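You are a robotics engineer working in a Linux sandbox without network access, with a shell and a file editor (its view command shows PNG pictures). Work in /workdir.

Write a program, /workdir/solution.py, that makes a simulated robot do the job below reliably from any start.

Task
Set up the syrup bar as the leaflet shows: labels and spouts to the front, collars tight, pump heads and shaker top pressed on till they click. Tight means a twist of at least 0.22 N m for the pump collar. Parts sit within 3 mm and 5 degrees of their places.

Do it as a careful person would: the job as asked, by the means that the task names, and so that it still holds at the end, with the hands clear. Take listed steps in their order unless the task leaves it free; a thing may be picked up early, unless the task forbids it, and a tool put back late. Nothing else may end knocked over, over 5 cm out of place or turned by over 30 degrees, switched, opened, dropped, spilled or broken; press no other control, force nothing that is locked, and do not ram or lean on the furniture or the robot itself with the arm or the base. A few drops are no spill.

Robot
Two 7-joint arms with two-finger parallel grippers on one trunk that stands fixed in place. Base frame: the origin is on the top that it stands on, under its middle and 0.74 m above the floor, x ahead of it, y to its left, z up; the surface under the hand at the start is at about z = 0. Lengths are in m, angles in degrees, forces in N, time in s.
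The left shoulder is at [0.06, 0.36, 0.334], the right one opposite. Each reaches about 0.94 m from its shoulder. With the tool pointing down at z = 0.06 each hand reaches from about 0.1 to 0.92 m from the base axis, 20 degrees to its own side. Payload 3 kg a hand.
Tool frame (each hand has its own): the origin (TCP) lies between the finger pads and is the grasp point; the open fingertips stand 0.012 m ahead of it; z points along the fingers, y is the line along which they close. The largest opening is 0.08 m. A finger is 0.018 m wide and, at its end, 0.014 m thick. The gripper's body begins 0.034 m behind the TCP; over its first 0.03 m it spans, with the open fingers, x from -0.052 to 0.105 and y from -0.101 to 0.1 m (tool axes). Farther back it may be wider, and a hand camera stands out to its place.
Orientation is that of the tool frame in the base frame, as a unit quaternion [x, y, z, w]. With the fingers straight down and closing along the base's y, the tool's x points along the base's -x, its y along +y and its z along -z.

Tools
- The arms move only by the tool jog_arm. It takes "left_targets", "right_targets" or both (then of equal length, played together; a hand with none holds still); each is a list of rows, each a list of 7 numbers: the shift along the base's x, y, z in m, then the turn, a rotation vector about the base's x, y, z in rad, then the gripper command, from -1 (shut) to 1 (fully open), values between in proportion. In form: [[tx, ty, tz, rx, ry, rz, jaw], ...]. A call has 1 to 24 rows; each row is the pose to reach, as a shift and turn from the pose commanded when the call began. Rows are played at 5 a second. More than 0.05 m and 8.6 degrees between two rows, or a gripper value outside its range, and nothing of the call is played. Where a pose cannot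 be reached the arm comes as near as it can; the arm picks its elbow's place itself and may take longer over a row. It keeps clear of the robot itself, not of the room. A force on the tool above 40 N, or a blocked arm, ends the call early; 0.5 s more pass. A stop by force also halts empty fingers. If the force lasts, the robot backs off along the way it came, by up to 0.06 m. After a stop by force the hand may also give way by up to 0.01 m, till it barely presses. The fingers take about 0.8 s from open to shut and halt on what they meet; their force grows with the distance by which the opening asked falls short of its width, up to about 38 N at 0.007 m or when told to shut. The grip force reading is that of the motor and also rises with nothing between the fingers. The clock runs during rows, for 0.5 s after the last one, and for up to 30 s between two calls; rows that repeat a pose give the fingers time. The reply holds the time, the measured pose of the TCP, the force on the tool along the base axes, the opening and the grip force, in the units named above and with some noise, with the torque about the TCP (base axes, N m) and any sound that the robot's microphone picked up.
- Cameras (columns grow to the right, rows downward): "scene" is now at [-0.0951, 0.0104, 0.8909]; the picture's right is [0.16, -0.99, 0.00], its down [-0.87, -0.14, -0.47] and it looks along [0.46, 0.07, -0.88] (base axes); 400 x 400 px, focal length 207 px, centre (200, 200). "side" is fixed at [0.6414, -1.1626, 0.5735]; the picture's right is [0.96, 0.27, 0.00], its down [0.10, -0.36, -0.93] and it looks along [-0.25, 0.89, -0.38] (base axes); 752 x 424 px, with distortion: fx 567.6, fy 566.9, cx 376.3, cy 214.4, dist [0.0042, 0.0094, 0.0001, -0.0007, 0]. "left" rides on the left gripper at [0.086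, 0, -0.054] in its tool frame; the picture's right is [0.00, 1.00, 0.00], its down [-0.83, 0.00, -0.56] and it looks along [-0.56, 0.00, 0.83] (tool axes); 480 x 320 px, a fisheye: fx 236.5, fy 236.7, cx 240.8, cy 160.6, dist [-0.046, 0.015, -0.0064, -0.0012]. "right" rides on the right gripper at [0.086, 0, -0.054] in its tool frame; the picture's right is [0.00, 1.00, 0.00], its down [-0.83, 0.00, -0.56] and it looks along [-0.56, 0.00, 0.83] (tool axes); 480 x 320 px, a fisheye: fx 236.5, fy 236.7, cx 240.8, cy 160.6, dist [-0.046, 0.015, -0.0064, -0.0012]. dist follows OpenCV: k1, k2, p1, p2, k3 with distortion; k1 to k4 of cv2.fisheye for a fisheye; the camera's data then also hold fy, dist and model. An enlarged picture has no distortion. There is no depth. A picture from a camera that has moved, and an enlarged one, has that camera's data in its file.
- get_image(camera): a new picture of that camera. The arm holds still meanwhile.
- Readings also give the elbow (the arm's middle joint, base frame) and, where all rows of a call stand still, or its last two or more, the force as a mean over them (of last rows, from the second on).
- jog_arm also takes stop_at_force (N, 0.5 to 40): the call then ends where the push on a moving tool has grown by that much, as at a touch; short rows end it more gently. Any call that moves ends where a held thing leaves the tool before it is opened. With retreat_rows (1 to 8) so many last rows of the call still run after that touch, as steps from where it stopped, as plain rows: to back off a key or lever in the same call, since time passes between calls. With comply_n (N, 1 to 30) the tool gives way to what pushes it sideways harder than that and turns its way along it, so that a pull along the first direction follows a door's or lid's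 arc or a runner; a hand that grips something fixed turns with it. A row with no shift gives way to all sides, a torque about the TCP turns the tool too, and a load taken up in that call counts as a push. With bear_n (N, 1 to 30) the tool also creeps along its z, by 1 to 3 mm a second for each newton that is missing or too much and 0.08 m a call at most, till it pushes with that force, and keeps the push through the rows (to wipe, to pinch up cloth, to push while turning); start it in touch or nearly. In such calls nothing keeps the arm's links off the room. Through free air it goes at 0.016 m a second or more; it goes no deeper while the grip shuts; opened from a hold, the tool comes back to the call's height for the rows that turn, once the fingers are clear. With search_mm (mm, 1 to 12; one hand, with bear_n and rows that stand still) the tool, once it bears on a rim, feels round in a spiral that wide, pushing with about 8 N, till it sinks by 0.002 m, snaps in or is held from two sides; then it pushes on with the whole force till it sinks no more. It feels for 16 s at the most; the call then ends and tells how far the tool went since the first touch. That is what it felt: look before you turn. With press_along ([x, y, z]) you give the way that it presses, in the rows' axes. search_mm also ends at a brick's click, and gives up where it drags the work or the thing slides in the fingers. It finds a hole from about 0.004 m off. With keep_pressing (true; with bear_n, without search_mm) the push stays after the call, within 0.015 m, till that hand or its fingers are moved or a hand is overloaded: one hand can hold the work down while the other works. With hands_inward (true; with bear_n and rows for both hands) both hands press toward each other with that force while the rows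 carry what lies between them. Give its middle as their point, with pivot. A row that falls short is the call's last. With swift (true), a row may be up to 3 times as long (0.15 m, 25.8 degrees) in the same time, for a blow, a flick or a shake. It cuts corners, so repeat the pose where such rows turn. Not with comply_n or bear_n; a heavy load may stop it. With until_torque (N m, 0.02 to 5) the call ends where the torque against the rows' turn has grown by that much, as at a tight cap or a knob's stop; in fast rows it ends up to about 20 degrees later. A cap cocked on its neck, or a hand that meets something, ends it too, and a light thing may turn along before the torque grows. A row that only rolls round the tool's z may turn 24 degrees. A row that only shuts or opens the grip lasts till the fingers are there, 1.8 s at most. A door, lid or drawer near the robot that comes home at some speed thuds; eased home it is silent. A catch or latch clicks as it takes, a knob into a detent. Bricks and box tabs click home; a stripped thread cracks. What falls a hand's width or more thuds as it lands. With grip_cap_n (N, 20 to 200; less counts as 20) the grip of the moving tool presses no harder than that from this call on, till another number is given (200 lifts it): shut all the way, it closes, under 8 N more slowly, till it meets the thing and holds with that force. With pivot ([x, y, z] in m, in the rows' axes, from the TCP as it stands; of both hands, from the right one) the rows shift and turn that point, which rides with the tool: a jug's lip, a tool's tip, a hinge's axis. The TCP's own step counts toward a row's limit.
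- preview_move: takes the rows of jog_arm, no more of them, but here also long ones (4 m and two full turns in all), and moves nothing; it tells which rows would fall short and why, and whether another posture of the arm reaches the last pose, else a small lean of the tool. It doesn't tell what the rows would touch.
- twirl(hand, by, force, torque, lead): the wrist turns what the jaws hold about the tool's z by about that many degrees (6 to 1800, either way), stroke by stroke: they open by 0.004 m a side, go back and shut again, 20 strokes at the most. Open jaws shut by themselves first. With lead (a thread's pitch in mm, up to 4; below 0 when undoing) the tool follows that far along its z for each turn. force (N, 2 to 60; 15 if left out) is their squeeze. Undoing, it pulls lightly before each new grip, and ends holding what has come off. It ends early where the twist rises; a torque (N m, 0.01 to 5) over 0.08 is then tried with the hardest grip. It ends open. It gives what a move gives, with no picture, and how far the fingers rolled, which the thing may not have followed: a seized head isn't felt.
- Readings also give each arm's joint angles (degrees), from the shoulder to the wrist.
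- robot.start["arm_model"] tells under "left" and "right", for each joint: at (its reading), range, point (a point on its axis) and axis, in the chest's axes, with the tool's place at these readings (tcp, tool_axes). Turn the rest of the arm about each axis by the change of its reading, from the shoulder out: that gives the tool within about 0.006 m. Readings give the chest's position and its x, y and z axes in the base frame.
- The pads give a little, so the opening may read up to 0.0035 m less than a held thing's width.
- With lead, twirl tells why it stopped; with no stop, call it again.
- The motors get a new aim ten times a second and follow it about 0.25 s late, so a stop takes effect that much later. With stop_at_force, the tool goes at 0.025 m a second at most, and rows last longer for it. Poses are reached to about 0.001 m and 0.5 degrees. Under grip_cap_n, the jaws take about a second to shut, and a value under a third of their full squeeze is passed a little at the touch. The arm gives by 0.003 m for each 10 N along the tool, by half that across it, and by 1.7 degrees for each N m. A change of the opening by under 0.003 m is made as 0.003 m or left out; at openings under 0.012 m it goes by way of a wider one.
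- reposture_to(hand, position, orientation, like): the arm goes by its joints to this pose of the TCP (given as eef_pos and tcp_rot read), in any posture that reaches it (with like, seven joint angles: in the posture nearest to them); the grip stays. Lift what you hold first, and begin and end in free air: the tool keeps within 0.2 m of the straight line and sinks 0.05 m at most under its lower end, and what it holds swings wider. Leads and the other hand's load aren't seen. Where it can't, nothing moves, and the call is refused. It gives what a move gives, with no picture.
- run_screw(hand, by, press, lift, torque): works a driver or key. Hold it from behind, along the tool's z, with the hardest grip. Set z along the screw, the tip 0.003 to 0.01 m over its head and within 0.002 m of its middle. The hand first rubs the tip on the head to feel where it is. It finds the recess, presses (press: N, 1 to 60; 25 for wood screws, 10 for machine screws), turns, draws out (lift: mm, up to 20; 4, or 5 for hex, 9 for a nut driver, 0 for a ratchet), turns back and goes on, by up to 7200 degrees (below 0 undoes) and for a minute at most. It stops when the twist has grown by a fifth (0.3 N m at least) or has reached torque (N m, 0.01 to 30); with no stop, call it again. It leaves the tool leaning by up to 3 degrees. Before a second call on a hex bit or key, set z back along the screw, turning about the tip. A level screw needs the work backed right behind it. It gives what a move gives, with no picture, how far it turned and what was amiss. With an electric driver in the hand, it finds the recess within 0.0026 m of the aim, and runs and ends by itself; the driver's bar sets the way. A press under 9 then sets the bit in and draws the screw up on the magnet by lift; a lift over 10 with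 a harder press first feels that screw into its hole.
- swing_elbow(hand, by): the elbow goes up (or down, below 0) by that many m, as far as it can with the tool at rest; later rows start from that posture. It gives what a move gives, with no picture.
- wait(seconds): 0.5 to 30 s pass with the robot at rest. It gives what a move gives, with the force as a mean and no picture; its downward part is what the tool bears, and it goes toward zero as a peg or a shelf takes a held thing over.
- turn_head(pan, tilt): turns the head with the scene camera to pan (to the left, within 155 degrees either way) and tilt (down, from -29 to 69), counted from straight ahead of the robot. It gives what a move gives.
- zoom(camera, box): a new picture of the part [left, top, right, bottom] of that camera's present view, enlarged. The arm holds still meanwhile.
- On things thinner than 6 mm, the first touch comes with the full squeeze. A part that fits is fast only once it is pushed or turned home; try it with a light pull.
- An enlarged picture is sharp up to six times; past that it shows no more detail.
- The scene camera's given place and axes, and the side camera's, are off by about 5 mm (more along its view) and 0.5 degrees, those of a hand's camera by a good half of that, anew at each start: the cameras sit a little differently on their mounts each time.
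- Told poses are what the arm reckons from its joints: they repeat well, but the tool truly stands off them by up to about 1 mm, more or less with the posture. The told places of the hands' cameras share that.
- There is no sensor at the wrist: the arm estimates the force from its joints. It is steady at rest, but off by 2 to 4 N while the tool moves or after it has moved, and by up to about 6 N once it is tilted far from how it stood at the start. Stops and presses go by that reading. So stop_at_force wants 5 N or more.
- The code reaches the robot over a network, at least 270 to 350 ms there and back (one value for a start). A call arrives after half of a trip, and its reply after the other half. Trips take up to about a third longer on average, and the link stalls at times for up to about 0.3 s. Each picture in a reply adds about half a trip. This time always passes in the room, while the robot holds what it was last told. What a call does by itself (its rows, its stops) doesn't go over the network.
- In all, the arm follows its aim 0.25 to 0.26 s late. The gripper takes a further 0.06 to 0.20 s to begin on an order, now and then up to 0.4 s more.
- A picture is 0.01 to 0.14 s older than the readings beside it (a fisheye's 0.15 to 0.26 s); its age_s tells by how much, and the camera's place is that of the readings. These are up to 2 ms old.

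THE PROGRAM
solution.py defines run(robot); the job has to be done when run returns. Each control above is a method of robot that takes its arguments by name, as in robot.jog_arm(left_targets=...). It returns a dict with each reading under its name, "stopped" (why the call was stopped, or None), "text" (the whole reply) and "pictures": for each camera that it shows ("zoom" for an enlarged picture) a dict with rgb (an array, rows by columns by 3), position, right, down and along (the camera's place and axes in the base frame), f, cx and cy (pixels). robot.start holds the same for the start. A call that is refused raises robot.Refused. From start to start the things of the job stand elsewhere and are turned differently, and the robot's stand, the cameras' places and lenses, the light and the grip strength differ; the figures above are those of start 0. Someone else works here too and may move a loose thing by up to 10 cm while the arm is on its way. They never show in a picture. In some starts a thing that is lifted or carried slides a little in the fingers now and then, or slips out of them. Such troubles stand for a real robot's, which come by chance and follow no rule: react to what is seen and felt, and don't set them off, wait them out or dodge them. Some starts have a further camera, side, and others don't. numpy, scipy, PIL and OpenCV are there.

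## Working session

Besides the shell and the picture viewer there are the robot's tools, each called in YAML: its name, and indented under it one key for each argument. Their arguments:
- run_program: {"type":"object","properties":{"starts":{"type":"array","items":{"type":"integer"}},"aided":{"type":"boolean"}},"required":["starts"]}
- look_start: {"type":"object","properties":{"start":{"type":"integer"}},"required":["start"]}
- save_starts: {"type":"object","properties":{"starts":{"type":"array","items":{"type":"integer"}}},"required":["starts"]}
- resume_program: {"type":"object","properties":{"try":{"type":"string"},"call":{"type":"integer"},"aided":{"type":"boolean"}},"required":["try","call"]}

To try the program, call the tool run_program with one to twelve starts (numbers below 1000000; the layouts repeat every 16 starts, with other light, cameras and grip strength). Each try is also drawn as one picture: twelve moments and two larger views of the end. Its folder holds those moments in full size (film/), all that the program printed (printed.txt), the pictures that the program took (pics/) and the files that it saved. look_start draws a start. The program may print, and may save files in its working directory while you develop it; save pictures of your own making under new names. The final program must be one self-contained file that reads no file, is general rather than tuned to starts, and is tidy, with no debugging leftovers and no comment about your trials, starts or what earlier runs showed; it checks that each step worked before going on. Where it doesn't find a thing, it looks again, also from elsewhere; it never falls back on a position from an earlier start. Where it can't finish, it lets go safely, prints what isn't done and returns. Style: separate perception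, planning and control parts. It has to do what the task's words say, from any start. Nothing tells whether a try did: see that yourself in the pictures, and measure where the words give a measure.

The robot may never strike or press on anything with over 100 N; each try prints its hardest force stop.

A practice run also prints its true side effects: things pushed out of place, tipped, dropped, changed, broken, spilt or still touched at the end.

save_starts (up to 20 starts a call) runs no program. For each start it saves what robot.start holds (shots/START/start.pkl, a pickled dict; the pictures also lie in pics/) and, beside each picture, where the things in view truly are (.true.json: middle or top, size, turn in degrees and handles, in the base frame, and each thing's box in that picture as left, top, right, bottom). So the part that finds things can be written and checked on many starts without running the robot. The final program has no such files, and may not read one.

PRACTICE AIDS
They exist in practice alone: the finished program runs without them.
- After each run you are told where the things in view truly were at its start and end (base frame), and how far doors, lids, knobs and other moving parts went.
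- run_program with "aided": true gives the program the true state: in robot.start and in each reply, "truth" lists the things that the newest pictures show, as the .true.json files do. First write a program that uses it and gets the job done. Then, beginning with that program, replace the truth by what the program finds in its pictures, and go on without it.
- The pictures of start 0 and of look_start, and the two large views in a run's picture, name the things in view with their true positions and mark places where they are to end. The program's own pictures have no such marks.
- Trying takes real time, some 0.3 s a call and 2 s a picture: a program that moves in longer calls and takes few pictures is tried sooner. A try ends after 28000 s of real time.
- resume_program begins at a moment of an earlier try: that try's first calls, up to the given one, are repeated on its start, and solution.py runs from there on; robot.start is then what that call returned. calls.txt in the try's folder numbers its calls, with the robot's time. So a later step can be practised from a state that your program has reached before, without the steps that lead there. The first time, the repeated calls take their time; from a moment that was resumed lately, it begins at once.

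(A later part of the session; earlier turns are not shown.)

```bash
cd /workdir; cat dev/p5_scout.py
```

```text
# ======================================================================================================
# Control, part 2: getting about, and looking for things
# ======================================================================================================

INVENTORY = {STAND: 1, RACK: 1, **{flask: 1 for flask in FLASKS}, SHAKER: 1, TROUGH: 1, COLLAR: 4, HEAD: 4, TOP: 1, PUMP: 4}
SURE, LIKELY, DOUBTFUL, PRINTED = 0.75, 0.55, 0.42, 0.17
LEAST_SUPPORT = {SHAKER: 0.28, FALLEN[SHAKER][0]: 0.3, LYING_PUMP: 0.55}


class NoWay(Trouble):
    """The arm can't be brought to where it is wanted."""


class Missing(Trouble):
    def __init__(self, thing):
        super().__init__(f"the {thing.shape.name} is not where it was")
        self.thing = thing


class Mover:
    """Takes the hands about the room, with what they carry."""

    def __init__(self, body, planner):
        self.body, self.planner = body, planner
        self.loads = {hand: None for hand in HANDS}

    def space(self, hand):
        other = self.body.posture(OTHER[hand])
        if self.loads[hand]:
            return self.planner.carrying(hand, other, self.loads[hand])
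        return self.planner.space(hand, other, opening=self.body.width(hand))

    def steer(self, hand, goal):
        """Takes the tool by rows along the line that a move of the joints to the goal would give it."""
        start = self.body.posture(hand)
        steps = np.linspace(0, 1, int(np.abs(goal - start).max() / (20 * DEG)) + 2)[:, None]
        poses = self.body.arms[hand].tool(start + steps * (goal - start))
        return self.space(hand).allows(start, poses) and all(self.body.move(hand, T) for T in poses[1:])

    def travel(self, hand, goal):
        """Returns whether the tool got to where the posture has it."""
        for _ in range(4):
            way = [] if self.body.is_at(hand, goal) else self.space(hand).way(self.body.posture(hand), goal)
            if way is None:
                return False
            refused = next((q for q in way if not self.body.reposture(hand, q)), None)
            if refused is None:
                return True
            if self.steer(hand, refused):
                if refused is way[-1]:
                    return True
            elif not self.body.reposture(hand, (self.body.posture(hand) + refused) / 2):
                return False
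        return False

    def park(self, hand):
        if not any(self.travel(hand, posture) for posture in self.planner.parks(hand)):
            raise Trouble(f"there is no way to park the {hand} arm")

    def park_both(self):
        for hand in sorted(HANDS, key=lambda hand: self.body.tool(hand)[2, 3]):
            self.park(hand)

    def go(self, reaches):
        """Goes to the start of the first of these reaches that there is a way to, and returns it."""
        for reach in reaches[:8]:
            hand = reach.hand
            self.planner.failed.append(reach)
            if self.travel(OTHER[hand], reach.park) and self.travel(hand, reach.posture):
                if self.body.is_at(hand, reach.posture) or reach.space.allows(self.body.posture(hand), reach.path):
                    return self.planner.failed.pop()
        raise NoWay("there is no way to get there")


class Scout:
    """Finds the things, and keeps their poses in the room up to date."""

    def __init__(self, body, room, planner, mover):
        self.body, self.room, self.planner, self.mover = body, room, planner, mover
        self.cameras = Cameras(body, room)
        self.doubts, self.faint, self.vacant = [], [], []
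        self.ground = lattice(np.arange(0.04, 0.72, 0.03), np.arange(-0.8, 0.82, 0.03), [0.01])
        self.unseen = np.ones(len(self.ground), bool)
        extent = body.arms["left"].balls(np.array([body.posture("left"), PARKS["left"][0]]), ARM_BALLS)[..., 1] + ARM_BALLS[:, 4]
        room.area[1, 1] = extent.max() + 0.03

    def explore(self):
        """Learns the room and the cameras' mounts, and finds all parts. Returns the stand."""
        body, room = self.body, self.room
        room.unknown_height = 0.27
        self.mover.park_both()
        stand = self.find_stand()
        room.unknown_height = 0.17
        for hand in HANDS:
            self.calibrate_hand(hand, stand)
        self.mover.park_both()
        picture = self.cameras.overview()
        picture.blockers = body.shadow("scene")
        seen = locate(STAND, stand.pose, picture, 0.025, 1 * DEG, UNCALIBRATED)
        self.cameras.mounts["scene"] = calibrate(STAND, [picture], [seen.pose], known=stand.pose)[1]
        room.things = [stand]
        self.find_furniture(picture)
        picture.blockers += room.blockers()
        self.take_stock(picture, room.area)
        self.search(INVENTORY)
        self.trust_faint()
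        room.unknown_height = 0.0
        return stand

    def find_furniture(self, picture):
        self.room.area = table_edges(picture, table_colour(picture, np.array([[0.1, 0.5], [-0.45, 0.4]])))
        self.room.things.append(Thing(LEAFLET, spot_leaflet(picture, self.room.area).pose))

    def find_stand(self):
        for pan, tilt in ((0, 62), (15, 56), (-15, 56)):
            self.body.call("turn_head", pan=pan, tilt=tilt)
            picture, self.room.things = self.cameras.overview(), []
            self.find_furniture(picture)
            for score, T in spot(STAND, picture, self.room.area, 1, self.room.bulk(), UNCALIBRATED):
                if score > DOUBTFUL:
                    return self.room.add(STAND, upright(*T[:2, 3], 0, yaw_of(T)))
        raise Trouble("the stand is not to be seen")

    def calibrate_hand(self, hand, stand):
        """Learns a hand camera's mount from two opposite views of the stand, between which only the wrist turns."""
        above, axis = stand.pose[:3, 3] + 0.2 * UP, yaw_of(stand.pose)
        paths = [[tool_pose(above, first + way * angle) for angle in (0, np.pi / 2, np.pi)]
                 for first in axis + np.radians([0, 180, 20, 160, 200, 340]) for way in (1, -1)]
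        path = self.mover.go(self.planner.reaches(hand, paths)).path
        pictures, fits = [], []
        for turns in ([], path[1:]):
            for T in turns:
                self.body.glide(hand, T)
            pictures.append(self.cameras.closeup(hand, apply(self.body.tool(hand), [[-0.06, 0, 0.18]]), 0.125, [stand]))
            guesses = [stand.pose] if fits or hand != HANDS[0] else [stand.pose, stand.pose @ upright(0, 0, 0, np.pi)]
            fits.append(max((locate(STAND, T, pictures[-1], 0.024, 1.5 * DEG, UNCALIBRATED) for T in guesses), key=lambda fit: fit.support))
            stand.pose = upright(*fits[-1].pose[:2, 3], 0, yaw_of(fits[-1].pose))
        stand.pose, self.cameras.mounts[hand] = calibrate(STAND, pictures, [fit.pose for fit in fits])

    def lacking(self, shape):
        return INVENTORY[shape.kind] - len(self.room.all(shape.kind))

    def misses(self, shape, T):
        """How often a close look has failed to show such a thing at this place."""
        return sum(shape.kind is other.kind and apart(T, place) < 0.01 for other, place in self.vacant)

    def missing(self, thing):
        self.vacant.append((thing.shape, thing.pose))
        return Missing(thing)

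    def is_ruled_out(self, shape, T, picture):
        """A sighting from afar, or of a fallen part, does not count where a close look has shown that no such thing is there."""
        return self.misses(shape, T) > (0 if picture.camera == "scene" else 1 if isinstance(shape, Fallen) else np.inf)

    def sightings(self, kind, picture, area):
        """The best (score, shape, pose) for the lacking things of a kind, which may lie any way up if one of them fell."""
        fell, count = any(thing.fell and thing.shape.kind is kind for thing in self.room.lost), self.lacking(kind)
        shapes = [shape for shape in [kind] + FALLEN.get(kind, []) * fell if shape in PAINTS]
        found = [(score, shape, T) for shape in shapes for score, T in spot(shape, picture, area, count, self.room.bulk())[:count + 1]]
        return sorted(found, key=lambda sighting: -sighting[0])

    def take_stock(self, picture, area):
        """Adds the things that are still lacking and that the picture shows in and about the area."""
        around = np.clip(area + [-0.06, 0.06], *self.room.area.T[..., None])
        for kind in filter(self.lacking, INVENTORY):
            for score, shape, T in self.sightings(kind, picture, around):
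                if not self.room.has_room_for(shape, T) or self.is_ruled_out(shape, T, picture):
                    continue
                if score > (SURE if shape is kind or picture.camera == "scene" else LIKELY) and self.lacking(kind):
                    self.room.add(shape, upright(*T[:2, 3], 0, yaw_of(T))).signs = label_signs(T, picture) if shape in FLASKS else {}
                    picture.blockers += moved(shape.opaque, T)
                    continue
                if score > DOUBTFUL and (picture.camera == "scene" or apart(T, upright(*area.mean(1))) > 0.07):
                    self.doubts.append((score, shape, T))
                if score > LIKELY and picture.camera != "scene":
                    self.faint.append((score, shape, T))
        inside = ((self.ground[:, :2] > area[:, 0]) & (self.ground[:, :2] < area[:, 1])).all(1)
        self.unseen &= ~(inside & picture.shows(picture.project(self.ground), 20) & ~hidden(self.ground, picture.eye, picture.blockers, -0.012))

    def trust_faint(self):
        """Where a whole search has shown a thing nowhere for sure, takes its best sighting from close by."""
        for _, shape, T in sorted(self.faint, key=lambda sighting: -sighting[0]):
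            if self.lacking(shape) and self.room.has_room_for(shape, T) and not self.misses(shape, T):
                self.room.add(shape, upright(*T[:2, 3], 0, yaw_of(T)))
        self.faint = []

    def lookout(self):
        """The next point worth a close look: a doubtful sighting, else the middle of the largest patch not yet seen."""
        self.doubts = sorted((doubt for doubt in self.doubts if self.lacking(doubt[1])), key=lambda doubt: doubt[0])
        if self.doubts:
            return self.doubts.pop()[2][:3, 3] + 0.02 * UP
        left = self.room.area[1, 1]
        bases = [cylinder(0.085, (0, 0.3), *arm.base[:2, 3]) for arm in self.body.arms.values()] + HEAD_POST[:1]
        points = self.ground[self.unseen & (np.abs(self.ground[:, 1] - left + 0.65) < 0.6) & (distances(self.room.bulk() + bases, self.ground).min(1) > 0.015)]
        if not len(points):
            return None
        worth = np.exp(-(np.linalg.norm(points[:, :2] - (0.25, left - 0.65), axis=1) / 0.45) ** 2)
        return points[((np.linalg.norm(points[:, None] - points, axis=-1) < 0.09) @ worth).argmax()]

    def search(self, shapes, looks=18):
        """Looks about with the hand cameras till none of these shapes is lacking, or nothing is left to look at."""
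        for _ in range(looks):
            point = self.lookout() if any(map(self.lacking, shapes)) else None
            if point is None:
                return
            self.unseen &= np.linalg.norm(self.ground - point, axis=1) > 0.035
            with suppress(NoWay):
                self.look_round(self.mover.go(self.planner.views(point, SPINS, 0.3)).hand, point)

    def find(self, shape):
        """Looks for a lacking thing: first round the place where it was lost, then all over the table."""
        room, self.faint = self.room, []
        solids = shape.bulk + [solid for thing in room.lost for solid in moved(thing.shape.bulk, thing.pose)]
        room.unknown_height = max(solid.frame[2, 3] + solid.half[2] for solid in solids) + 0.01
        for thing in room.lost:
            self.doubts.append((1.0, thing.shape, thing.pose))
            self.unseen |= np.linalg.norm(self.ground[:, :2] - thing.pose[:2, 3], axis=1) < 0.13
        try:
            self.search([shape], 2)
            for _ in range(2):
                if self.lacking(shape):
                    self.mover.park_both()
                    self.take_stock(self.cameras.overview(), room.area)
                    self.search([shape], 10)
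                    self.trust_faint()
                    self.unseen |= bool(self.lacking(shape))
        finally:
            room.unknown_height = 0.0
        if self.lacking(shape):
            for thing in room.lost:
                thing.fell = len(room.pile(thing.bottom)) == 1
            raise Trouble(f"a {shape.name} is not to be found")

    def look_round(self, hand, point, reach=0.12):
        area = np.column_stack([point[:2] - reach, np.minimum(point[:2] + reach, self.room.area[:, 1])])
        self.take_stock(self.cameras.closeup(hand, point[None], reach + 0.02), area)

    def looks_of(self, thing):
        """The shape that a thing shows: a pump's collar counts as a part of it."""
        return COLLARED_PUMP if thing.shape is PUMP and len(self.room.pile(thing)) > 1 else thing.shape

    def measure(self, thing, picture, radius, swing):
        """Updates the thing's pose from the picture. One that was found again where it seemed missing may show less clearly."""
        shape = self.looks_of(thing)
        fit = relocate(shape, thing.pose, picture, radius, swing)
        least = LEAST_SUPPORT.get(shape, 0.4) * (1 if thing.fell else max(0.6, 0.8 ** self.misses(shape, thing.pose)))
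        if fit.support < least or len(fit.sure) < 40:
            raise self.missing(thing)
        measured = upright(*fit.pose[:2, 3], thing.pose[2, 3], yaw_of(fit.pose))
        self.room.move(thing, measured)
        if thing.shape in FLASKS:
            for quarter, sign in label_signs(measured, picture).items():
                thing.signs[quarter] = max(sign, thing.signs.get(quarter, 0))

    def inspect(self, hand, thing, radius=0.012, swing=6 * DEG):
        """Measures a thing in a close-up of its own."""
        poses = turned_poses([thing.pose]) if thing.shape is HEAD else [thing.pose]
        points = np.vstack([apply(T, thing.shape.points) for T in poses])
        self.measure(thing, self.cameras.closeup(hand, points, radius + 0.004, [thing]), radius, swing)

    def check_ends(self, trough):
        """Looks with the head's camera whether the trough has been moved along its length: a hand at its wall sees neither end."""
        fit = locate(TROUGH, trough.pose, self.cameras.overview([trough]), 0.004)
        ends = fit.sure[np.abs(fit.across @ trough.pose[:3, 0]) > 0.7]
        if len(ends) > 15 and ends.mean() < 0.36 and not self.misses(TROUGH, trough.pose):
            raise self.missing(trough)

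    def inspect_load(self, hand, site=None):
        """Measures how the hand holds its part, and in the same picture where the base of its site stands."""
        tool, load = self.body.tool(hand), self.mover.loads[hand]
        thing = load.thing
        points, shown = apply(tool @ load.held, thing.shape.points), [thing]
        if site:
            base = site.base.thing
            there = apply(base.pose, base.shape.points)
            points = np.vstack([points, there[np.linalg.norm(there - site.pose[:3, 3], axis=1) < (0.06 if base.shape is PUMP else 0.16)]])
            shown += self.room.pile(base) if base.shape is PUMP else [base]
        picture = self.cameras.closeup(hand, points, 0.008, shown)
        fit = locate_in_hand(thing.shape, tool @ load.held, tool, picture, load.jolted)
        if fit.support < 0.25:
            raise Trouble(f"the {thing.shape.name} is not seen in the hand")
        thing.pose, load.held = fit.pose, inverse(tool) @ fit.pose
        if site:
            picture.blockers += moved(thing.shape.bulk + thing.shape.opaque, thing.pose)
            self.measure(base, picture, 0.005, 1 * DEG if base.shape is STAND else 4 * DEG)

    def look_past_load(self, hand, base):
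        """Shifts the hand, where that is needed for its camera to see the base past the part that it holds."""
        tool, load = self.body.aims[hand], self.mover.loads[hand]
        side, space, lens = tool[:3, 1], self.mover.space(hand), self.cameras.lenses[hand]
        riding = self.body.hand_shadow(hand) + moved(load.thing.shape.opaque, tool @ load.held)
        shifts = [0 * side, 0.018 * side, -0.018 * side] + [distance * np.cross(side, UP) for distance in (0.02, 0.04, 0.06)]
        counts = np.zeros(len(shifts))
        for k, shift in enumerate(shifts):
            if k == 0 or space.allows(self.body.posture(hand), [shifted(tool, shift / 2), shifted(tool, shift)]):
                lens.pose = shifted(tool, shift) @ CAMERA_ON_TOOL
                lens.blockers = moved(riding, pose(shift)) + self.room.blockers([load.thing] + self.room.pile(base))
                counts[k] = len(Outline(self.looks_of(base), base.pose, lens).points)
        choice = np.argmax(counts >= 0.75 * counts.max())
        if choice:
            self.body.glide(hand, shifted(tool, shifts[choice]))

    def look_at(self, thing, hands=HANDS):
        """Measures a thing from a view of its own: the trough from its side, where both its ends show."""
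        headings = yaw_of(thing.pose) + np.radians([90, -90, 70, 110, -70, -110]) if thing.shape is TROUGH else SPINS
        point = apply(thing.pose, thing.shape.lid * UP)
        self.inspect(self.mover.go(self.planner.views(point, headings, 0.24, hands, [thing])).hand, thing, 0.022)

    def identify(self, thing):
        """Finds out how a part lies that fell. A view along it tells its ends apart."""
        kind = thing.shape.kind
        for _ in range(2):
            axis, point = yaw_of(thing.pose), apply(thing.pose, thing.shape.lid * UP)
            views = partial(self.planner.views, point, distance=0.22, without=[thing])
            hand = self.mover.go(views(axis + np.radians([0, 180, 25, 205, -25, 155])) or views(SPINS)).hand
            picture = self.cameras.closeup(hand, apply(thing.pose, thing.shape.points), 0.03, [thing])
            fits = [(0.03 * (shape is thing.shape and not yaw), shape, locate(shape, thing.pose @ upright(0, 0, 0, yaw), picture, 0.025, np.pi / 2))
                    for shape in [kind] + FALLEN[kind] for yaw in (0, np.pi) if yaw < shape.symmetry or not yaw]
            _, thing.shape, fit = max(fits, key=lambda guess: guess[0] + guess[2].support)
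            thing.pose = upright(*fit.pose[:2, 3], 0, yaw_of(fit.pose))
            self.measure(thing, picture, 0.002, 2 * DEG)
            thing.fell = thing.shape is not kind
            if not thing.fell or abs(wrap(yaw_of(thing.pose) - axis, np.pi)) < 30 * DEG:
                return

    def read_label(self, flask, by_sight=False):
        """Looks at a flask till the face with its label is known, and makes that face its front. Unless the label has to
        be known `by_sight`, three blank faces tell where it is."""
        for _ in range(4):
            unseen = [quarter for quarter in range(4) if quarter not in flask.signs]
            printed = [quarter for quarter, sign in flask.signs.items() if sign > PRINTED]
            if printed or len(unseen) == 1 and not by_sight:
                front = max(printed, key=flask.signs.get) if printed else unseen[0]
                flask.pose = flask.pose @ upright(0, 0, 0, front * np.pi / 2)
                flask.signs = {(quarter - front) % 4: sign for quarter, sign in flask.signs.items()}
                return
            if not unseen:
                flask.signs = {}
                continue
            toward = [yaw_of(flask.pose) + (quarter + 1) * np.pi / 2 for quarter in unseen]
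            point, views = flask.pose[:3, 3] + 0.06 * UP, []
            for wanted in (2, 1):
                headings = [h for h in yaw_of(flask.pose) + np.arange(8) * np.pi / 4 if (np.cos(h - np.array(toward)) > 0.5).sum() >= wanted]
                views += [replace(view, cost=view.cost - 2 * wanted) for view in self.planner.views(point, headings, 0.25, HANDS, [flask], (10 * DEG, 0.0, 25 * DEG))]
            self.inspect(self.mover.go(cheapest_first(views)).hand, flask)
        raise Trouble(f"the label of the {flask.shape.name} is not to be seen")
```

run_program:
  starts: [176,177,178,179,180,181,182,183,188,189]
  aided: true

```text
start 176: the program ran to its end; ended at 1503 s after 643 calls; force stops 0; side effects: none; picture: runs/039_start176/film.png
truly, at the start (base frame, m): syrup stand middle [0.432, 0.036, 0.022], turned -90.0 degrees; drip trough middle [0.323, 0.049, 0.01], turned -90.0 degrees; cake batter syrup flask middle [0.605, 0.294, 0.068], turned 87.0 degrees; pump middle [0.488, -0.254, 0.084], turned -92.0 degrees; chocolate syrup flask middle [0.335, 0.304, 0.068], turned 155.0 degrees; pump middle [0.486, -0.306, 0.084], turned -92.0 degrees; raspberry syrup flask middle [0.313, 0.541, 0.068], turned 54.0 degrees; pump middle [0.485, -0.358, 0.084], turned -92.0 degrees; mint syrup flask middle [0.101, 0.201, 0.068], turned -18.0 degrees; pump middle [0.483, -0.41, 0.084], turned -92.0 degrees; sprinkle shaker middle [0.418, 0.443, 0.034], turned -180.0 degrees; pump collar middle [0.208, -0.178, 0.009], turned -122.0 degrees; pump head middle [0.353, -0.217, 0.011], turned -10.0 degrees; pump collar middle [0.258, -0.303, 0.009], turned -68.0 degrees; pump head middle [0.384, -0.378, 0.011], turned 140.0 degrees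; pump collar middle [0.179, -0.299, 0.009], turned -75.0 degrees
truly, at the end (base frame, m): syrup stand middle [0.432, 0.036, 0.022], turned -90.0 degrees; drip trough middle [0.399, 0.074, 0.026], turned -90.0 degrees; cake batter syrup flask middle [0.457, 0.187, 0.084], turned -89.0 degrees; pump middle [0.458, 0.187, 0.113], turned -60.0 degrees; chocolate syrup flask middle [0.458, 0.112, 0.084], turned -91.0 degrees; pump middle [0.458, 0.112, 0.113], turned -31.0 degrees; raspberry syrup flask middle [0.458, 0.035, 0.084], turned -90.0 degrees; pump middle [0.458, 0.035, 0.113], turned -32.0 degrees; mint syrup flask middle [0.457, -0.04, 0.084], turned -90.0 degrees; pump middle [0.457, -0.04, 0.113], turned -59.0 degrees; sprinkle shaker middle [0.456, -0.116, 0.05], turned 0.0 degrees; pump collar middle [0.457, 0.187, 0.147], turned -75.0 degrees; pump head middle [0.437, 0.112, 0.191], turned -90.0 degrees; pump collar middle [0.458, 0.112, 0.147], turned -20.0 degrees; pump head middle [0.438, 0.036, 0.191], turned -90.0 degrees; pump collar middle [0.458, 0.035, 0.147], turned -59.0 degrees
The syrup bar is set up.

start 177: the program ran to its end; ended at 1570 s after 608 calls; force stops 0; side effects: none; picture: runs/039_start177/film.png
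truly, at the start (base frame, m): syrup stand middle [0.387, -0.157, 0.022], turned -89.0 degrees; drip trough middle [0.269, -0.099, 0.01], turned -87.0 degrees; cake batter syrup flask middle [0.112, 0.227, 0.068], turned -179.0 degrees; pump middle [0.536, -0.434, 0.084], turned -119.0 degrees; chocolate syrup flask middle [0.483, 0.3, 0.068], turned 24.0 degrees; pump middle [0.511, -0.48, 0.084], turned -119.0 degrees; raspberry syrup flask middle [0.478, 0.111, 0.068], turned -178.0 degrees; pump middle [0.486, -0.525, 0.084], turned -119.0 degrees; mint syrup flask middle [0.19, -0.003, 0.068], turned -14.0 degrees; pump middle [0.461, -0.571, 0.084], turned -119.0 degrees; sprinkle shaker middle [0.235, 0.3, 0.034], turned 130.0 degrees; pump collar middle [0.19, -0.337, 0.009], turned -99.0 degrees; pump head middle [0.335, -0.4, 0.011], turned 70.0 degrees; pump collar middle [0.241, -0.42, 0.009], turned -69.0 degrees; pump head middle [0.365, -0.509, 0.011], turned 27.0 degrees; pump collar middle [0.169, -0.524, 0.009], turned 147.0 degrees
truly, at the end (base frame, m): syrup stand middle [0.387, -0.157, 0.022], turned -89.0 degrees; drip trough middle [0.352, -0.12, 0.026], turned -89.0 degrees; cake batter syrup flask middle [0.41, -0.004, 0.084], turned -87.0 degrees; pump middle [0.41, -0.004, 0.113], turned -89.0 degrees; chocolate syrup flask middle [0.411, -0.08, 0.084], turned -87.0 degrees; pump middle [0.411, -0.08, 0.113], turned -73.0 degrees; raspberry syrup flask middle [0.413, -0.156, 0.084], turned -88.0 degrees; pump middle [0.413, -0.156, 0.113], turned -89.0 degrees; mint syrup flask middle [0.415, -0.232, 0.084], turned -88.0 degrees; pump middle [0.415, -0.232, 0.113], turned -59.0 degrees; sprinkle shaker middle [0.417, -0.308,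 0.05], turned 101.0 degrees; pump collar middle [0.415, -0.232, 0.147], turned -136.0 degrees; pump head middle [0.393, -0.156, 0.191], turned -88.0 degrees; pump collar middle [0.411, -0.08, 0.147], turned 34.0 degrees; pump head middle [0.395, -0.232, 0.191], turned -89.0 degrees; pump collar middle [0.413, -0.156, 0.147], turned -101.0 degrees
The syrup bar is set up.

start 178: the program ran to its end; ended at 1376 s after 547 calls; force stops 0; side effects: none; picture: runs/039_start178/film.png
truly, at the start (base frame, m): syrup stand middle [0.397, 0.147, 0.022], turned -90.0 degrees; drip trough middle [0.231, 0.184, 0.01], turned -83.0 degrees; cake batter syrup flask middle [0.55, 0.5, 0.068], turned 56.0 degrees; pump middle [0.496, -0.153, 0.084], turned -100.0 degrees; chocolate syrup flask middle [0.218, 0.638, 0.068], turned -21.0 degrees; pump middle [0.487, -0.204, 0.084], turned -100.0 degrees; raspberry syrup flask middle [0.457, 0.556, 0.068], turned 134.0 degrees; pump middle [0.479, -0.255, 0.084], turned -100.0 degrees; mint syrup flask middle [0.384, 0.417, 0.068], turned 37.0 degrees; pump middle [0.47, -0.307, 0.084], turned -100.0 degrees; sprinkle shaker middle [0.335, 0.574, 0.034], turned -115.0 degrees; pump collar middle [0.198, -0.012, 0.009], turned -179.0 degrees; pump head middle [0.364, -0.109, 0.011], turned 97.0 degrees; pump collar middle [0.185, -0.143, 0.009], turned -108.0 degrees; pump head middle [0.366, -0.196, 0.011], turned -7.0 degrees; pump collar middle [0.26, -0.16, 0.009], turned -89.0 degrees
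truly, at the end (base frame, m): syrup stand middle [0.397, 0.147, 0.022], turned -90.0 degrees; drip trough middle [0.364, 0.186, 0.026], turned -90.0 degrees; cake batter syrup flask middle [0.422, 0.3, 0.084], turned -90.0 degrees; pump middle [0.422, 0.3, 0.113], turned -120.0 degrees; chocolate syrup flask middle [0.423, 0.224, 0.084], turned -90.0 degrees; pump middle [0.423, 0.224, 0.113], turned -29.0 degrees; raspberry syrup flask middle [0.423, 0.148, 0.084], turned -89.0 degrees; pump middle [0.422, 0.147, 0.113], turned -57.0 degrees; mint syrup flask middle [0.423, 0.071, 0.084], turned -89.0 degrees; pump middle [0.424, 0.071, 0.113], turned -30.0 degrees; sprinkle shaker middle [0.423, -0.005, 0.05], turned -175.0 degrees; pump collar middle [0.422, 0.3, 0.147], turned -129.0 degrees; pump head middle [0.402, 0.223, 0.191], turned -89.0 degrees; pump collar middle [0.423, 0.148, 0.147], turned -27.0 degrees; pump head middle [0.402, 0.147, 0.191], turned -90.0 degrees; pump collar middle [0.423, 0.224, 0.147], turned -13.0 degrees
The syrup bar is set up.

start 179: the program ran to its end; ended at 1508 s after 593 calls; force stops 0; side effects: none; picture: runs/039_start179/film.png
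truly, at the start (base frame, m): syrup stand middle [0.392, -0.154, 0.022], turned 90.0 degrees; drip trough middle [0.24, -0.112, 0.01], turned -93.0 degrees; cake batter syrup flask middle [0.362, 0.198, 0.068], turned -29.0 degrees; pump middle [0.49, -0.406, 0.084], turned -95.0 degrees; chocolate syrup flask middle [0.118, -0.083, 0.068], turned 83.0 degrees; pump middle [0.486, -0.458, 0.084], turned -95.0 degrees; raspberry syrup flask middle [0.466, 0.236, 0.068], turned 20.0 degrees; pump middle [0.481, -0.51, 0.084], turned -95.0 degrees; mint syrup flask middle [0.133, 0.005, 0.068], turned 171.0 degrees; pump middle [0.477, -0.562, 0.084], turned -95.0 degrees; sprinkle shaker middle [0.366, 0.34, 0.034], turned -82.0 degrees; pump collar middle [0.28, -0.384, 0.009], turned -101.0 degrees; pump head middle [0.403, -0.448, 0.011], turned -7.0 degrees; pump collar middle [0.188, -0.458, 0.009], turned -57.0 degrees; pump head middle [0.333, -0.483, 0.011], turned -121.0 degrees; pump collar middle [0.208, -0.534, 0.009], turned -98.0 degrees
truly, at the end (base frame, m): syrup stand middle [0.392, -0.154, 0.022], turned 90.0 degrees; drip trough middle [0.425, -0.193, 0.026], turned -90.0 degrees; cake batter syrup flask middle [0.367, -0.306, 0.084], turned 89.0 degrees; pump middle [0.368, -0.306, 0.113], turned -90.0 degrees; chocolate syrup flask middle [0.366, -0.23, 0.084], turned 91.0 degrees; pump middle [0.366, -0.23, 0.113], turned -59.0 degrees; raspberry syrup flask middle [0.366, -0.154, 0.084], turned 91.0 degrees; pump middle [0.366, -0.154, 0.113], turned -59.0 degrees; mint syrup flask middle [0.366, -0.079, 0.084], turned 89.0 degrees; pump middle [0.366, -0.079, 0.113], turned -30.0 degrees; sprinkle shaker middle [0.364, -0.002, 0.05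], turned 129.0 degrees; pump collar middle [0.367, -0.306, 0.147], turned -53.0 degrees; pump head middle [0.386, -0.078, 0.191], turned 90.0 degrees; pump collar middle [0.366, -0.154, 0.147], turned 113.0 degrees; pump head middle [0.388, -0.306, 0.191], turned 91.0 degrees; pump collar middle [0.366, -0.079, 0.147], turned 10.0 degrees
The syrup bar is set up.

start 180: the program ran to its end; ended at 1597 s after 671 calls; force stops 0; side effects: none; picture: runs/039_start180/film.png
truly, at the start (base frame, m): syrup stand middle [0.435, -0.06, 0.022], turned -92.0 degrees; drip trough middle [0.296, -0.017, 0.01], turned -93.0 degrees; cake batter syrup flask middle [0.456, 0.334, 0.068], turned 88.0 degrees; pump middle [0.469, -0.329, 0.084], turned -96.0 degrees; chocolate syrup flask middle [0.494, 0.224, 0.068], turned -153.0 degrees; pump middle [0.463, -0.381, 0.084], turned -96.0 degrees; raspberry syrup flask middle [0.5, 0.438, 0.068], turned -49.0 degrees; pump middle [0.458, -0.433, 0.084], turned -96.0 degrees; mint syrup flask middle [0.343, 0.293, 0.068], turned 107.0 degrees; pump middle [0.453, -0.484, 0.084], turned -96.0 degrees; sprinkle shaker middle [0.327, 0.408, 0.034], turned -61.0 degrees; pump collar middle [0.185, -0.288, 0.009], turned -116.0 degrees; pump head middle [0.351, -0.298, 0.011], turned 111.0 degrees; pump collar middle [0.248, -0.316, 0.009], turned -99.0 degrees; pump head middle [0.355, -0.383, 0.011], turned 33.0 degrees; pump collar middle [0.206, -0.429, 0.009], turned -69.0 degrees
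truly, at the end (base frame, m): syrup stand middle [0.435, -0.06, 0.022], turned -92.0 degrees; drip trough middle [0.403, -0.021, 0.026], turned -92.0 degrees; cake batter syrup flask middle [0.465, 0.092, 0.084], turned -90.0 degrees; pump middle [0.465, 0.092, 0.113], turned -30.0 degrees; chocolate syrup flask middle [0.463, 0.016, 0.084], turned -93.0 degrees; pump middle [0.463, 0.016, 0.113], turned -32.0 degrees; raspberry syrup flask middle [0.46, -0.06, 0.084], turned -91.0 degrees; pump middle [0.46, -0.061, 0.113], turned -60.0 degrees; mint syrup flask middle [0.458, -0.137, 0.084], turned -91.0 degrees; pump middle [0.459, -0.137, 0.113], turned -60.0 degrees; sprinkle shaker middle [0.456, -0.213, 0.05], turned -93.0 degrees; pump collar middle [0.463, 0.016, 0.147], turned -70.0 degrees; pump head middle [0.44, -0.06, 0.191], turned -91.0 degrees; pump collar middle [0.465, 0.092, 0.147], turned -20.0 degrees; pump head middle [0.438, -0.136, 0.191], turned -92.0 degrees; pump collar middle [0.46, -0.06, 0.147], turned -172.0 degrees
The syrup bar is set up.

start 181: the program ran to its end; ended at 1810 s after 616 calls; force stops 0; side effects: none; picture: runs/039_start181/film.png
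truly, at the start (base frame, m): syrup stand middle [0.38, -0.05, 0.022], turned -89.0 degrees; drip trough middle [0.508, 0.027, 0.01], turned -99.0 degrees; cake batter syrup flask middle [0.436, 0.244, 0.068], turned -175.0 degrees; pump middle [0.482, -0.354, 0.084], turned -105.0 degrees; chocolate syrup flask middle [0.506, 0.471, 0.068], turned 173.0 degrees; pump middle [0.468, -0.405, 0.084], turned -105.0 degrees; raspberry syrup flask middle [0.498, 0.348, 0.068], turned -135.0 degrees; pump middle [0.455, -0.455, 0.084], turned -105.0 degrees; mint syrup flask middle [0.208, 0.011, 0.068], turned 123.0 degrees; pump middle [0.442, -0.505, 0.084], turned -105.0 degrees; sprinkle shaker middle [0.23, 0.412, 0.034], turned -48.0 degrees; pump collar middle [0.168, -0.248, 0.009], turned 109.0 degrees; pump head middle [0.328, -0.306, 0.011], turned -11.0 degrees; pump collar middle [0.227, -0.219, 0.009], turned -91.0 degrees; pump head middle [0.349, -0.401, 0.011], turned -20.0 degrees; pump collar middle [0.232, -0.449, 0.009], turned -94.0 degrees
truly, at the end (base frame, m): syrup stand middle [0.38, -0.05, 0.022], turned -89.0 degrees; drip trough middle [0.346, -0.011, 0.026], turned -89.0 degrees; cake batter syrup flask middle [0.403, 0.104, 0.084], turned -89.0 degrees; pump middle [0.403, 0.103, 0.113], turned -31.0 degrees; chocolate syrup flask middle [0.404, 0.027, 0.084], turned -89.0 degrees; pump middle [0.404, 0.027, 0.113], turned -29.0 degrees; raspberry syrup flask middle [0.406, -0.049, 0.084], turned -90.0 degrees; pump middle [0.406, -0.049, 0.113], turned -51.0 degrees; mint syrup flask middle [0.406, -0.126, 0.084], turned -91.0 degrees; pump middle [0.406, -0.126, 0.113], turned -62.0 degrees; sprinkle shaker middle [0.406, -0.201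, 0.05], turned -47.0 degrees; pump collar middle [0.404, 0.027, 0.147], turned 69.0 degrees; pump head middle [0.386, -0.05, 0.191], turned -89.0 degrees; pump collar middle [0.403, 0.104, 0.147], turned -73.0 degrees; pump head middle [0.386, -0.126, 0.191], turned -89.0 degrees; pump collar middle [0.406, -0.049, 0.147], turned 13.0 degrees
The syrup bar is set up.

start 182: the program ran to its end; ended at 1484 s after 617 calls; force stops 0; side effects: none; picture: runs/039_start182/film.png
truly, at the start (base frame, m): syrup stand middle [0.367, -0.011, 0.022], turned -87.0 degrees; drip trough middle [0.174, -0.002, 0.01], turned 54.0 degrees; cake batter syrup flask middle [0.355, 0.255, 0.068], turned -160.0 degrees; pump middle [0.416, -0.355, 0.084], turned -62.0 degrees; chocolate syrup flask middle [0.583, 0.41, 0.068], turned -24.0 degrees; pump middle [0.441, -0.401, 0.084], turned -62.0 degrees; raspberry syrup flask middle [0.489, 0.021, 0.068], turned 53.0 degrees; pump middle [0.465, -0.447, 0.084], turned -62.0 degrees; mint syrup flask middle [0.513, 0.26, 0.068], turned -8.0 degrees; pump middle [0.49, -0.493, 0.084], turned -62.0 degrees; sprinkle shaker middle [0.346, 0.335, 0.034], turned -76.0 degrees; pump collar middle [0.136, -0.214, 0.009], turned 123.0 degrees; pump head middle [0.311, -0.269, 0.011], turned -3.0 degrees; pump collar middle [0.223, -0.34, 0.009], turned -136.0 degrees; pump head middle [0.328, -0.381, 0.011], turned -6.0 degrees; pump collar middle [0.227, -0.413, 0.009], turned -62.0 degrees
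truly, at the end (base frame, m): syrup stand middle [0.367, -0.011, 0.022], turned -87.0 degrees; drip trough middle [0.33, 0.025, 0.026], turned 93.0 degrees; cake batter syrup flask middle [0.385, 0.142, 0.084], turned -85.0 degrees; pump middle [0.385, 0.142, 0.113], turned -145.0 degrees; chocolate syrup flask middle [0.388, 0.067, 0.084], turned -87.0 degrees; pump middle [0.387, 0.067, 0.113], turned -28.0 degrees; raspberry syrup flask middle [0.393, -0.01, 0.084], turned -86.0 degrees; pump middle [0.393, -0.01, 0.113], turned -27.0 degrees; mint syrup flask middle [0.396, -0.086, 0.084], turned -85.0 degrees; pump middle [0.396, -0.086, 0.113], turned -26.0 degrees; sprinkle shaker middle [0.4, -0.161, 0.05], turned -101.0 degrees; pump collar middle [0.385, 0.142, 0.147], turned -158.0 degrees; pump head middle [0.372, -0.011, 0.191], turned -87.0 degrees; pump collar middle [0.388, 0.067, 0.147], turned -151.0 degrees; pump head middle [0.375, -0.087, 0.191], turned -87.0 degrees; pump collar middle [0.393, -0.01, 0.147], turned -160.0 degrees
The syrup bar is set up.

start 183: the program ran to its end; ended at 1463 s after 598 calls; force stops 0; side effects: none; picture: runs/039_start183/film.png
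truly, at the start (base frame, m): syrup stand middle [0.39, 0.16, 0.022], turned -90.0 degrees; drip trough middle [0.18, 0.229, 0.01], turned -89.0 degrees; cake batter syrup flask middle [0.506, 0.184, 0.068], turned -155.0 degrees; pump middle [0.43, -0.135, 0.084], turned -58.0 degrees; chocolate syrup flask middle [0.274, 0.189, 0.068], turned -130.0 degrees; pump middle [0.457, -0.179, 0.084], turned -58.0 degrees; raspberry syrup flask middle [0.332, 0.419, 0.068], turned -6.0 degrees; pump middle [0.485, -0.223, 0.084], turned -58.0 degrees; mint syrup flask middle [0.193, 0.654, 0.068], turned -87.0 degrees; pump middle [0.512, -0.267, 0.084], turned -58.0 degrees; sprinkle shaker middle [0.368, 0.597, 0.034], turned -129.0 degrees; pump collar middle [0.233, -0.081, 0.009], turned -65.0 degrees; pump head middle [0.336, -0.086, 0.011], turned 5.0 degrees; pump collar middle [0.152, -0.124, 0.009], turned -118.0 degrees; pump head middle [0.322, -0.19, 0.011], turned -19.0 degrees; pump collar middle [0.196, -0.208, 0.009], turned -69.0 degrees
truly, at the end (base frame, m): syrup stand middle [0.39, 0.16, 0.022], turned -90.0 degrees; drip trough middle [0.356, 0.197, 0.026], turned -90.0 degrees; cake batter syrup flask middle [0.415, 0.312, 0.084], turned -88.0 degrees; pump middle [0.415, 0.312, 0.113], turned -60.0 degrees; chocolate syrup flask middle [0.415, 0.236, 0.084], turned -90.0 degrees; pump middle [0.415, 0.236, 0.113], turned -59.0 degrees; raspberry syrup flask middle [0.416, 0.159, 0.084], turned -91.0 degrees; pump middle [0.415, 0.16, 0.113], turned -32.0 degrees; mint syrup flask middle [0.414, 0.084, 0.084], turned -89.0 degrees; pump middle [0.414, 0.084, 0.113], turned -28.0 degrees; sprinkle shaker middle [0.416, 0.009, 0.05], turned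 81.0 degrees; pump collar middle [0.415, 0.312, 0.147], turned 15.0 degrees; pump head middle [0.394, 0.236, 0.191], turned -90.0 degrees; pump collar middle [0.415, 0.236, 0.147], turned -65.0 degrees; pump head middle [0.395, 0.16, 0.191], turned -90.0 degrees; pump collar middle [0.416, 0.159, 0.147], turned 12.0 degrees
The syrup bar is set up.

start 188: the program ran to its end; ended at 1474 s after 577 calls; force stops 0; side effects: none; picture: runs/039_start188/film.png
truly, at the start (base frame, m): syrup stand middle [0.39, -0.14, 0.022], turned -90.0 degrees; drip trough middle [0.175, -0.146, 0.01], turned 44.0 degrees; cake batter syrup flask middle [0.547, 0.182, 0.068], turned 68.0 degrees; pump middle [0.505, -0.444, 0.084], turned -95.0 degrees; chocolate syrup flask middle [0.436, 0.274, 0.068], turned -55.0 degrees; pump middle [0.501, -0.496, 0.084], turned -95.0 degrees; raspberry syrup flask middle [0.505, -0.106, 0.068], turned 76.0 degrees; pump middle [0.497, -0.547, 0.084], turned -95.0 degrees; mint syrup flask middle [0.443, 0.139, 0.068], turned 55.0 degrees; pump middle [0.492, -0.599, 0.084], turned -95.0 degrees; sprinkle shaker middle [0.275, 0.286, 0.034], turned -85.0 degrees; pump collar middle [0.274, -0.32, 0.009], turned -93.0 degrees; pump head middle [0.413, -0.393, 0.011], turned 10.0 degrees; pump collar middle [0.27, -0.397, 0.009], turned -84.0 degrees; pump head middle [0.313, -0.476, 0.011], turned -2.0 degrees; pump collar middle [0.185, -0.504, 0.009], turned -89.0 degrees
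truly, at the end (base frame, m): syrup stand middle [0.39, -0.14, 0.022], turned -90.0 degrees; drip trough middle [0.356, -0.101, 0.026], turned 90.0 degrees; cake batter syrup flask middle [0.416, 0.012, 0.084], turned -90.0 degrees; pump middle [0.415, 0.012, 0.113], turned -58.0 degrees; chocolate syrup flask middle [0.416, -0.063, 0.084], turned -90.0 degrees; pump middle [0.416, -0.063, 0.113], turned -32.0 degrees; raspberry syrup flask middle [0.415, -0.139, 0.084], turned -91.0 degrees; pump middle [0.416, -0.139, 0.113], turned -29.0 degrees; mint syrup flask middle [0.416, -0.215, 0.084], turned -90.0 degrees; pump middle [0.416, -0.216, 0.113], turned -61.0 degrees; sprinkle shaker middle [0.416, -0.291, 0.05], turned -75.0 degrees; pump collar middle [0.416, 0.012, 0.147], turned -49.0 degrees; pump head middle [0.396, -0.063, 0.191], turned -91.0 degrees; pump collar middle [0.415, -0.139, 0.147], turned 142.0 degrees; pump head middle [0.395, -0.139, 0.191], turned -90.0 degrees; pump collar middle [0.416, -0.215, 0.147], turned 17.0 degrees
The syrup bar is set up.

start 189: the program ran to its end; ended at 1496 s after 937 calls; force stops 0; side effects: none; picture: runs/039_start189/film.png
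truly, at the start (base frame, m): syrup stand middle [0.384, -0.144, 0.022], turned -90.0 degrees; drip trough middle [0.244, -0.102, 0.01], turned 84.0 degrees; cake batter syrup flask middle [0.426, 0.194, 0.068], turned -33.0 degrees; pump middle [0.438, -0.415, 0.084], turned -88.0 degrees; chocolate syrup flask middle [0.052, 0.162, 0.068], turned 31.0 degrees; pump middle [0.44, -0.467, 0.084], turned -88.0 degrees; raspberry syrup flask middle [0.519, 0.207, 0.068], turned -117.0 degrees; pump middle [0.442, -0.519, 0.084], turned -88.0 degrees; mint syrup flask middle [0.502, -0.087, 0.068], turned -129.0 degrees; pump middle [0.444, -0.571, 0.084], turned -88.0 degrees; sprinkle shaker middle [0.406, 0.3, 0.034], turned -60.0 degrees; pump collar middle [0.225, -0.385, 0.009], turned -102.0 degrees; pump head middle [0.346, -0.401, 0.011], turned -26.0 degrees; pump collar middle [0.162, -0.431, 0.009], turned -101.0 degrees; pump head middle [0.334, -0.495, 0.011], turned -4.0 degrees; pump collar middle [0.232, -0.477, 0.009], turned -113.0 degrees
truly, at the end (base frame, m): syrup stand middle [0.384, -0.144, 0.022], turned -90.0 degrees; drip trough middle [0.349, -0.106, 0.026], turned 90.0 degrees; cake batter syrup flask middle [0.409, 0.008, 0.084], turned -88.0 degrees; pump middle [0.408, 0.008, 0.113], turned -59.0 degrees; chocolate syrup flask middle [0.409, -0.068, 0.084], turned -91.0 degrees; pump middle [0.408, -0.069, 0.113], turned -31.0 degrees; raspberry syrup flask middle [0.409, -0.144, 0.084], turned -89.0 degrees; pump middle [0.409, -0.144, 0.113], turned -29.0 degrees; mint syrup flask middle [0.41, -0.22, 0.084], turned -89.0 degrees; pump middle [0.41, -0.22, 0.113], turned -29.0 degrees; sprinkle shaker middle [0.406, 0.3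, 0.034], turned -60.0 degrees; pump collar middle [0.409, 0.008, 0.147], turned -171.0 degrees; pump head middle [0.346, -0.401, 0.011], turned -26.0 degrees; pump collar middle [0.41, -0.22, 0.147], turned 67.0 degrees; pump head middle [0.334, -0.495, 0.011], turned -4.0 degrees; pump collar middle [0.409, -0.068, 0.147], turned -6.0 degrees
Stopped: the head of the chocolate flask could not be fitted.
Not done, or not confirmed: head of the chocolate flask, head of the raspberry flask, head of the mint flask, sprinkle shaker, shaker top.
```

```bash
cd /workdir; export OMP_NUM_THREADS=1; python3 dev/chk.py 039 2>&1 | cut -c1-220
```

```text
176 1502s worst 1.5mm 1deg snaps 5 tight 4 thuds 0 spiral 0 | The syrup bar is set up. 
177 1569s worst 2.0mm 2deg snaps 5 tight 4 thuds 0 spiral 2 | The syrup bar is set up. 
178 1375s worst 1.5mm 1deg snaps 5 tight 4 thuds 0 spiral 0 | The syrup bar is set up. 
179 1507s worst 2.5mm 1deg snaps 5 tight 4 thuds 0 spiral 1 | The syrup bar is set up. 
180 1596s worst 1.4mm 2deg snaps 5 tight 4 thuds 1 spiral 1 | drip trough: the hand did not get through; head of the chocolate flask: the arm stopped on its way: stopped (right hand): the held thing left the tool; the co
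181 1809s worst 2.2mm 2deg snaps 5 tight 4 thuds 0 spiral 0 | The syrup bar is set up. | bad fits #526 sure pump head 4.4 #530 sure pump head 9.0 #534 sure pump head 8.4
182 1483s worst 1.7mm 2deg snaps 5 tight 4 thuds 0 spiral 1 | cake batter flask: the hand did not get through; mint flask: the label of the mint flask is not to be seen; head of the mint flask: the pump head is not where
183 1462s worst 1.6mm 2deg snaps 5 tight 4 thuds 0 spiral 2 | head of the mint flask: the pump head is not where it was; shaker top: the shaker top is not where it was; The syrup bar is set up. | bad fits #129 in hand 4.
188 1473s worst 1.5mm 1deg snaps 5 tight 4 thuds 0 spiral 1 | The syrup bar is set up. 
189 1495s worst 596.2mm 86deg snaps 1 tight 4 thuds 0 spiral 2 | collar of the raspberry flask: the pump collar is not where it was; head of the chocolate flask: there is no way to get there x10; Stopped: the head of the
```

```bash
cd /workdir; cat dev/lg | head -30; grep -n '!!' runs/039_start189/log.txt | head -30; cat runs/039_start189/printed.txt | tail -20; ls runs/039_start189
```

```text
#!/bin/bash
# compact log view: lg RUN [from] [to]   (call numbers); env W width, T=1 keeps torques, R=1 keeps repostures
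awk -v a=${2:-0} -v b=${3:-99999} '{ if (match($0,/^ *#[0-9]+/)) { s=substr($0,RSTART,RLENGTH); gsub(/[ #]/,"",s); n=s+0 } if (n>=a && n<=b) print }' /workdir/runs/$1/log.txt | grep -v "zoom {" | ( [ -n "$R" ] && cat || grep -vE "reposture_to.*dq [0-9]+ $" ) | sed -E "s/reposture_to  /rep /; s/jog_arm /jog /; $( [ -z "$Q" ] && echo 's/ q \[[^]]*\]//;' ) $( [ -z "$T" ] && echo 's/ T \[[^]]*\]//;' ) s/'//g; s/, / /g; s/\[ +/[/g; s/ +/ /g; s/stop_at_force: /F/; s/the force on the tool changed by as much as was asked; the commanded pose now lies on the rows line as far along as the tool got/FORCE/; s/ \((left|right) hand\)//; s/ press_along: \[0 0 -1\]//; s/ t [0-9.]+ p/ p/" | cut -c1-${W:-230}
519:!! collar of the raspberry flask: the pump collar is not where it was
680:!! head of the chocolate flask: there is no way to get there
693:!! head of the chocolate flask: there is no way to get there
742:!! head of the chocolate flask: there is no way to get there
791:!! head of the chocolate flask: there is no way to get there
840:!! head of the chocolate flask: there is no way to get there
889:!! head of the chocolate flask: there is no way to get there
938:!! head of the chocolate flask: there is no way to get there
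987:!! head of the chocolate flask: there is no way to get there
1036:!! head of the chocolate flask: there is no way to get there
1085:!! head of the chocolate flask: there is no way to get there
1086:!! Stopped: the head of the chocolate flask could not be fitted.
1138:!! Not done, or not confirmed: head of the chocolate flask, head of the raspberry flask, head of the mint flask, sprinkle shaker, shaker top.
Stopped: the head of the chocolate flask could not be fitted.
Not done, or not confirmed: head of the chocolate flask, head of the raspberry flask, head of the mint flask, sprinkle shaker, shaker top.
calls.txt
cp_100.pkl
cp_136.pkl
cp_156.pkl
cp_179.pkl
cp_200.pkl
cp_220.pkl
cp_246.pkl
cp_268.pkl
cp_310.pkl
cp_350.pkl
cp_386.pkl
cp_42.pkl
cp_431.pkl
cp_458.pkl
cp_80.pkl
end.pkl
end.png
film
film.png
fits.pkl
log.txt
pics
pics.pkl
printed.txt
solution.py
```

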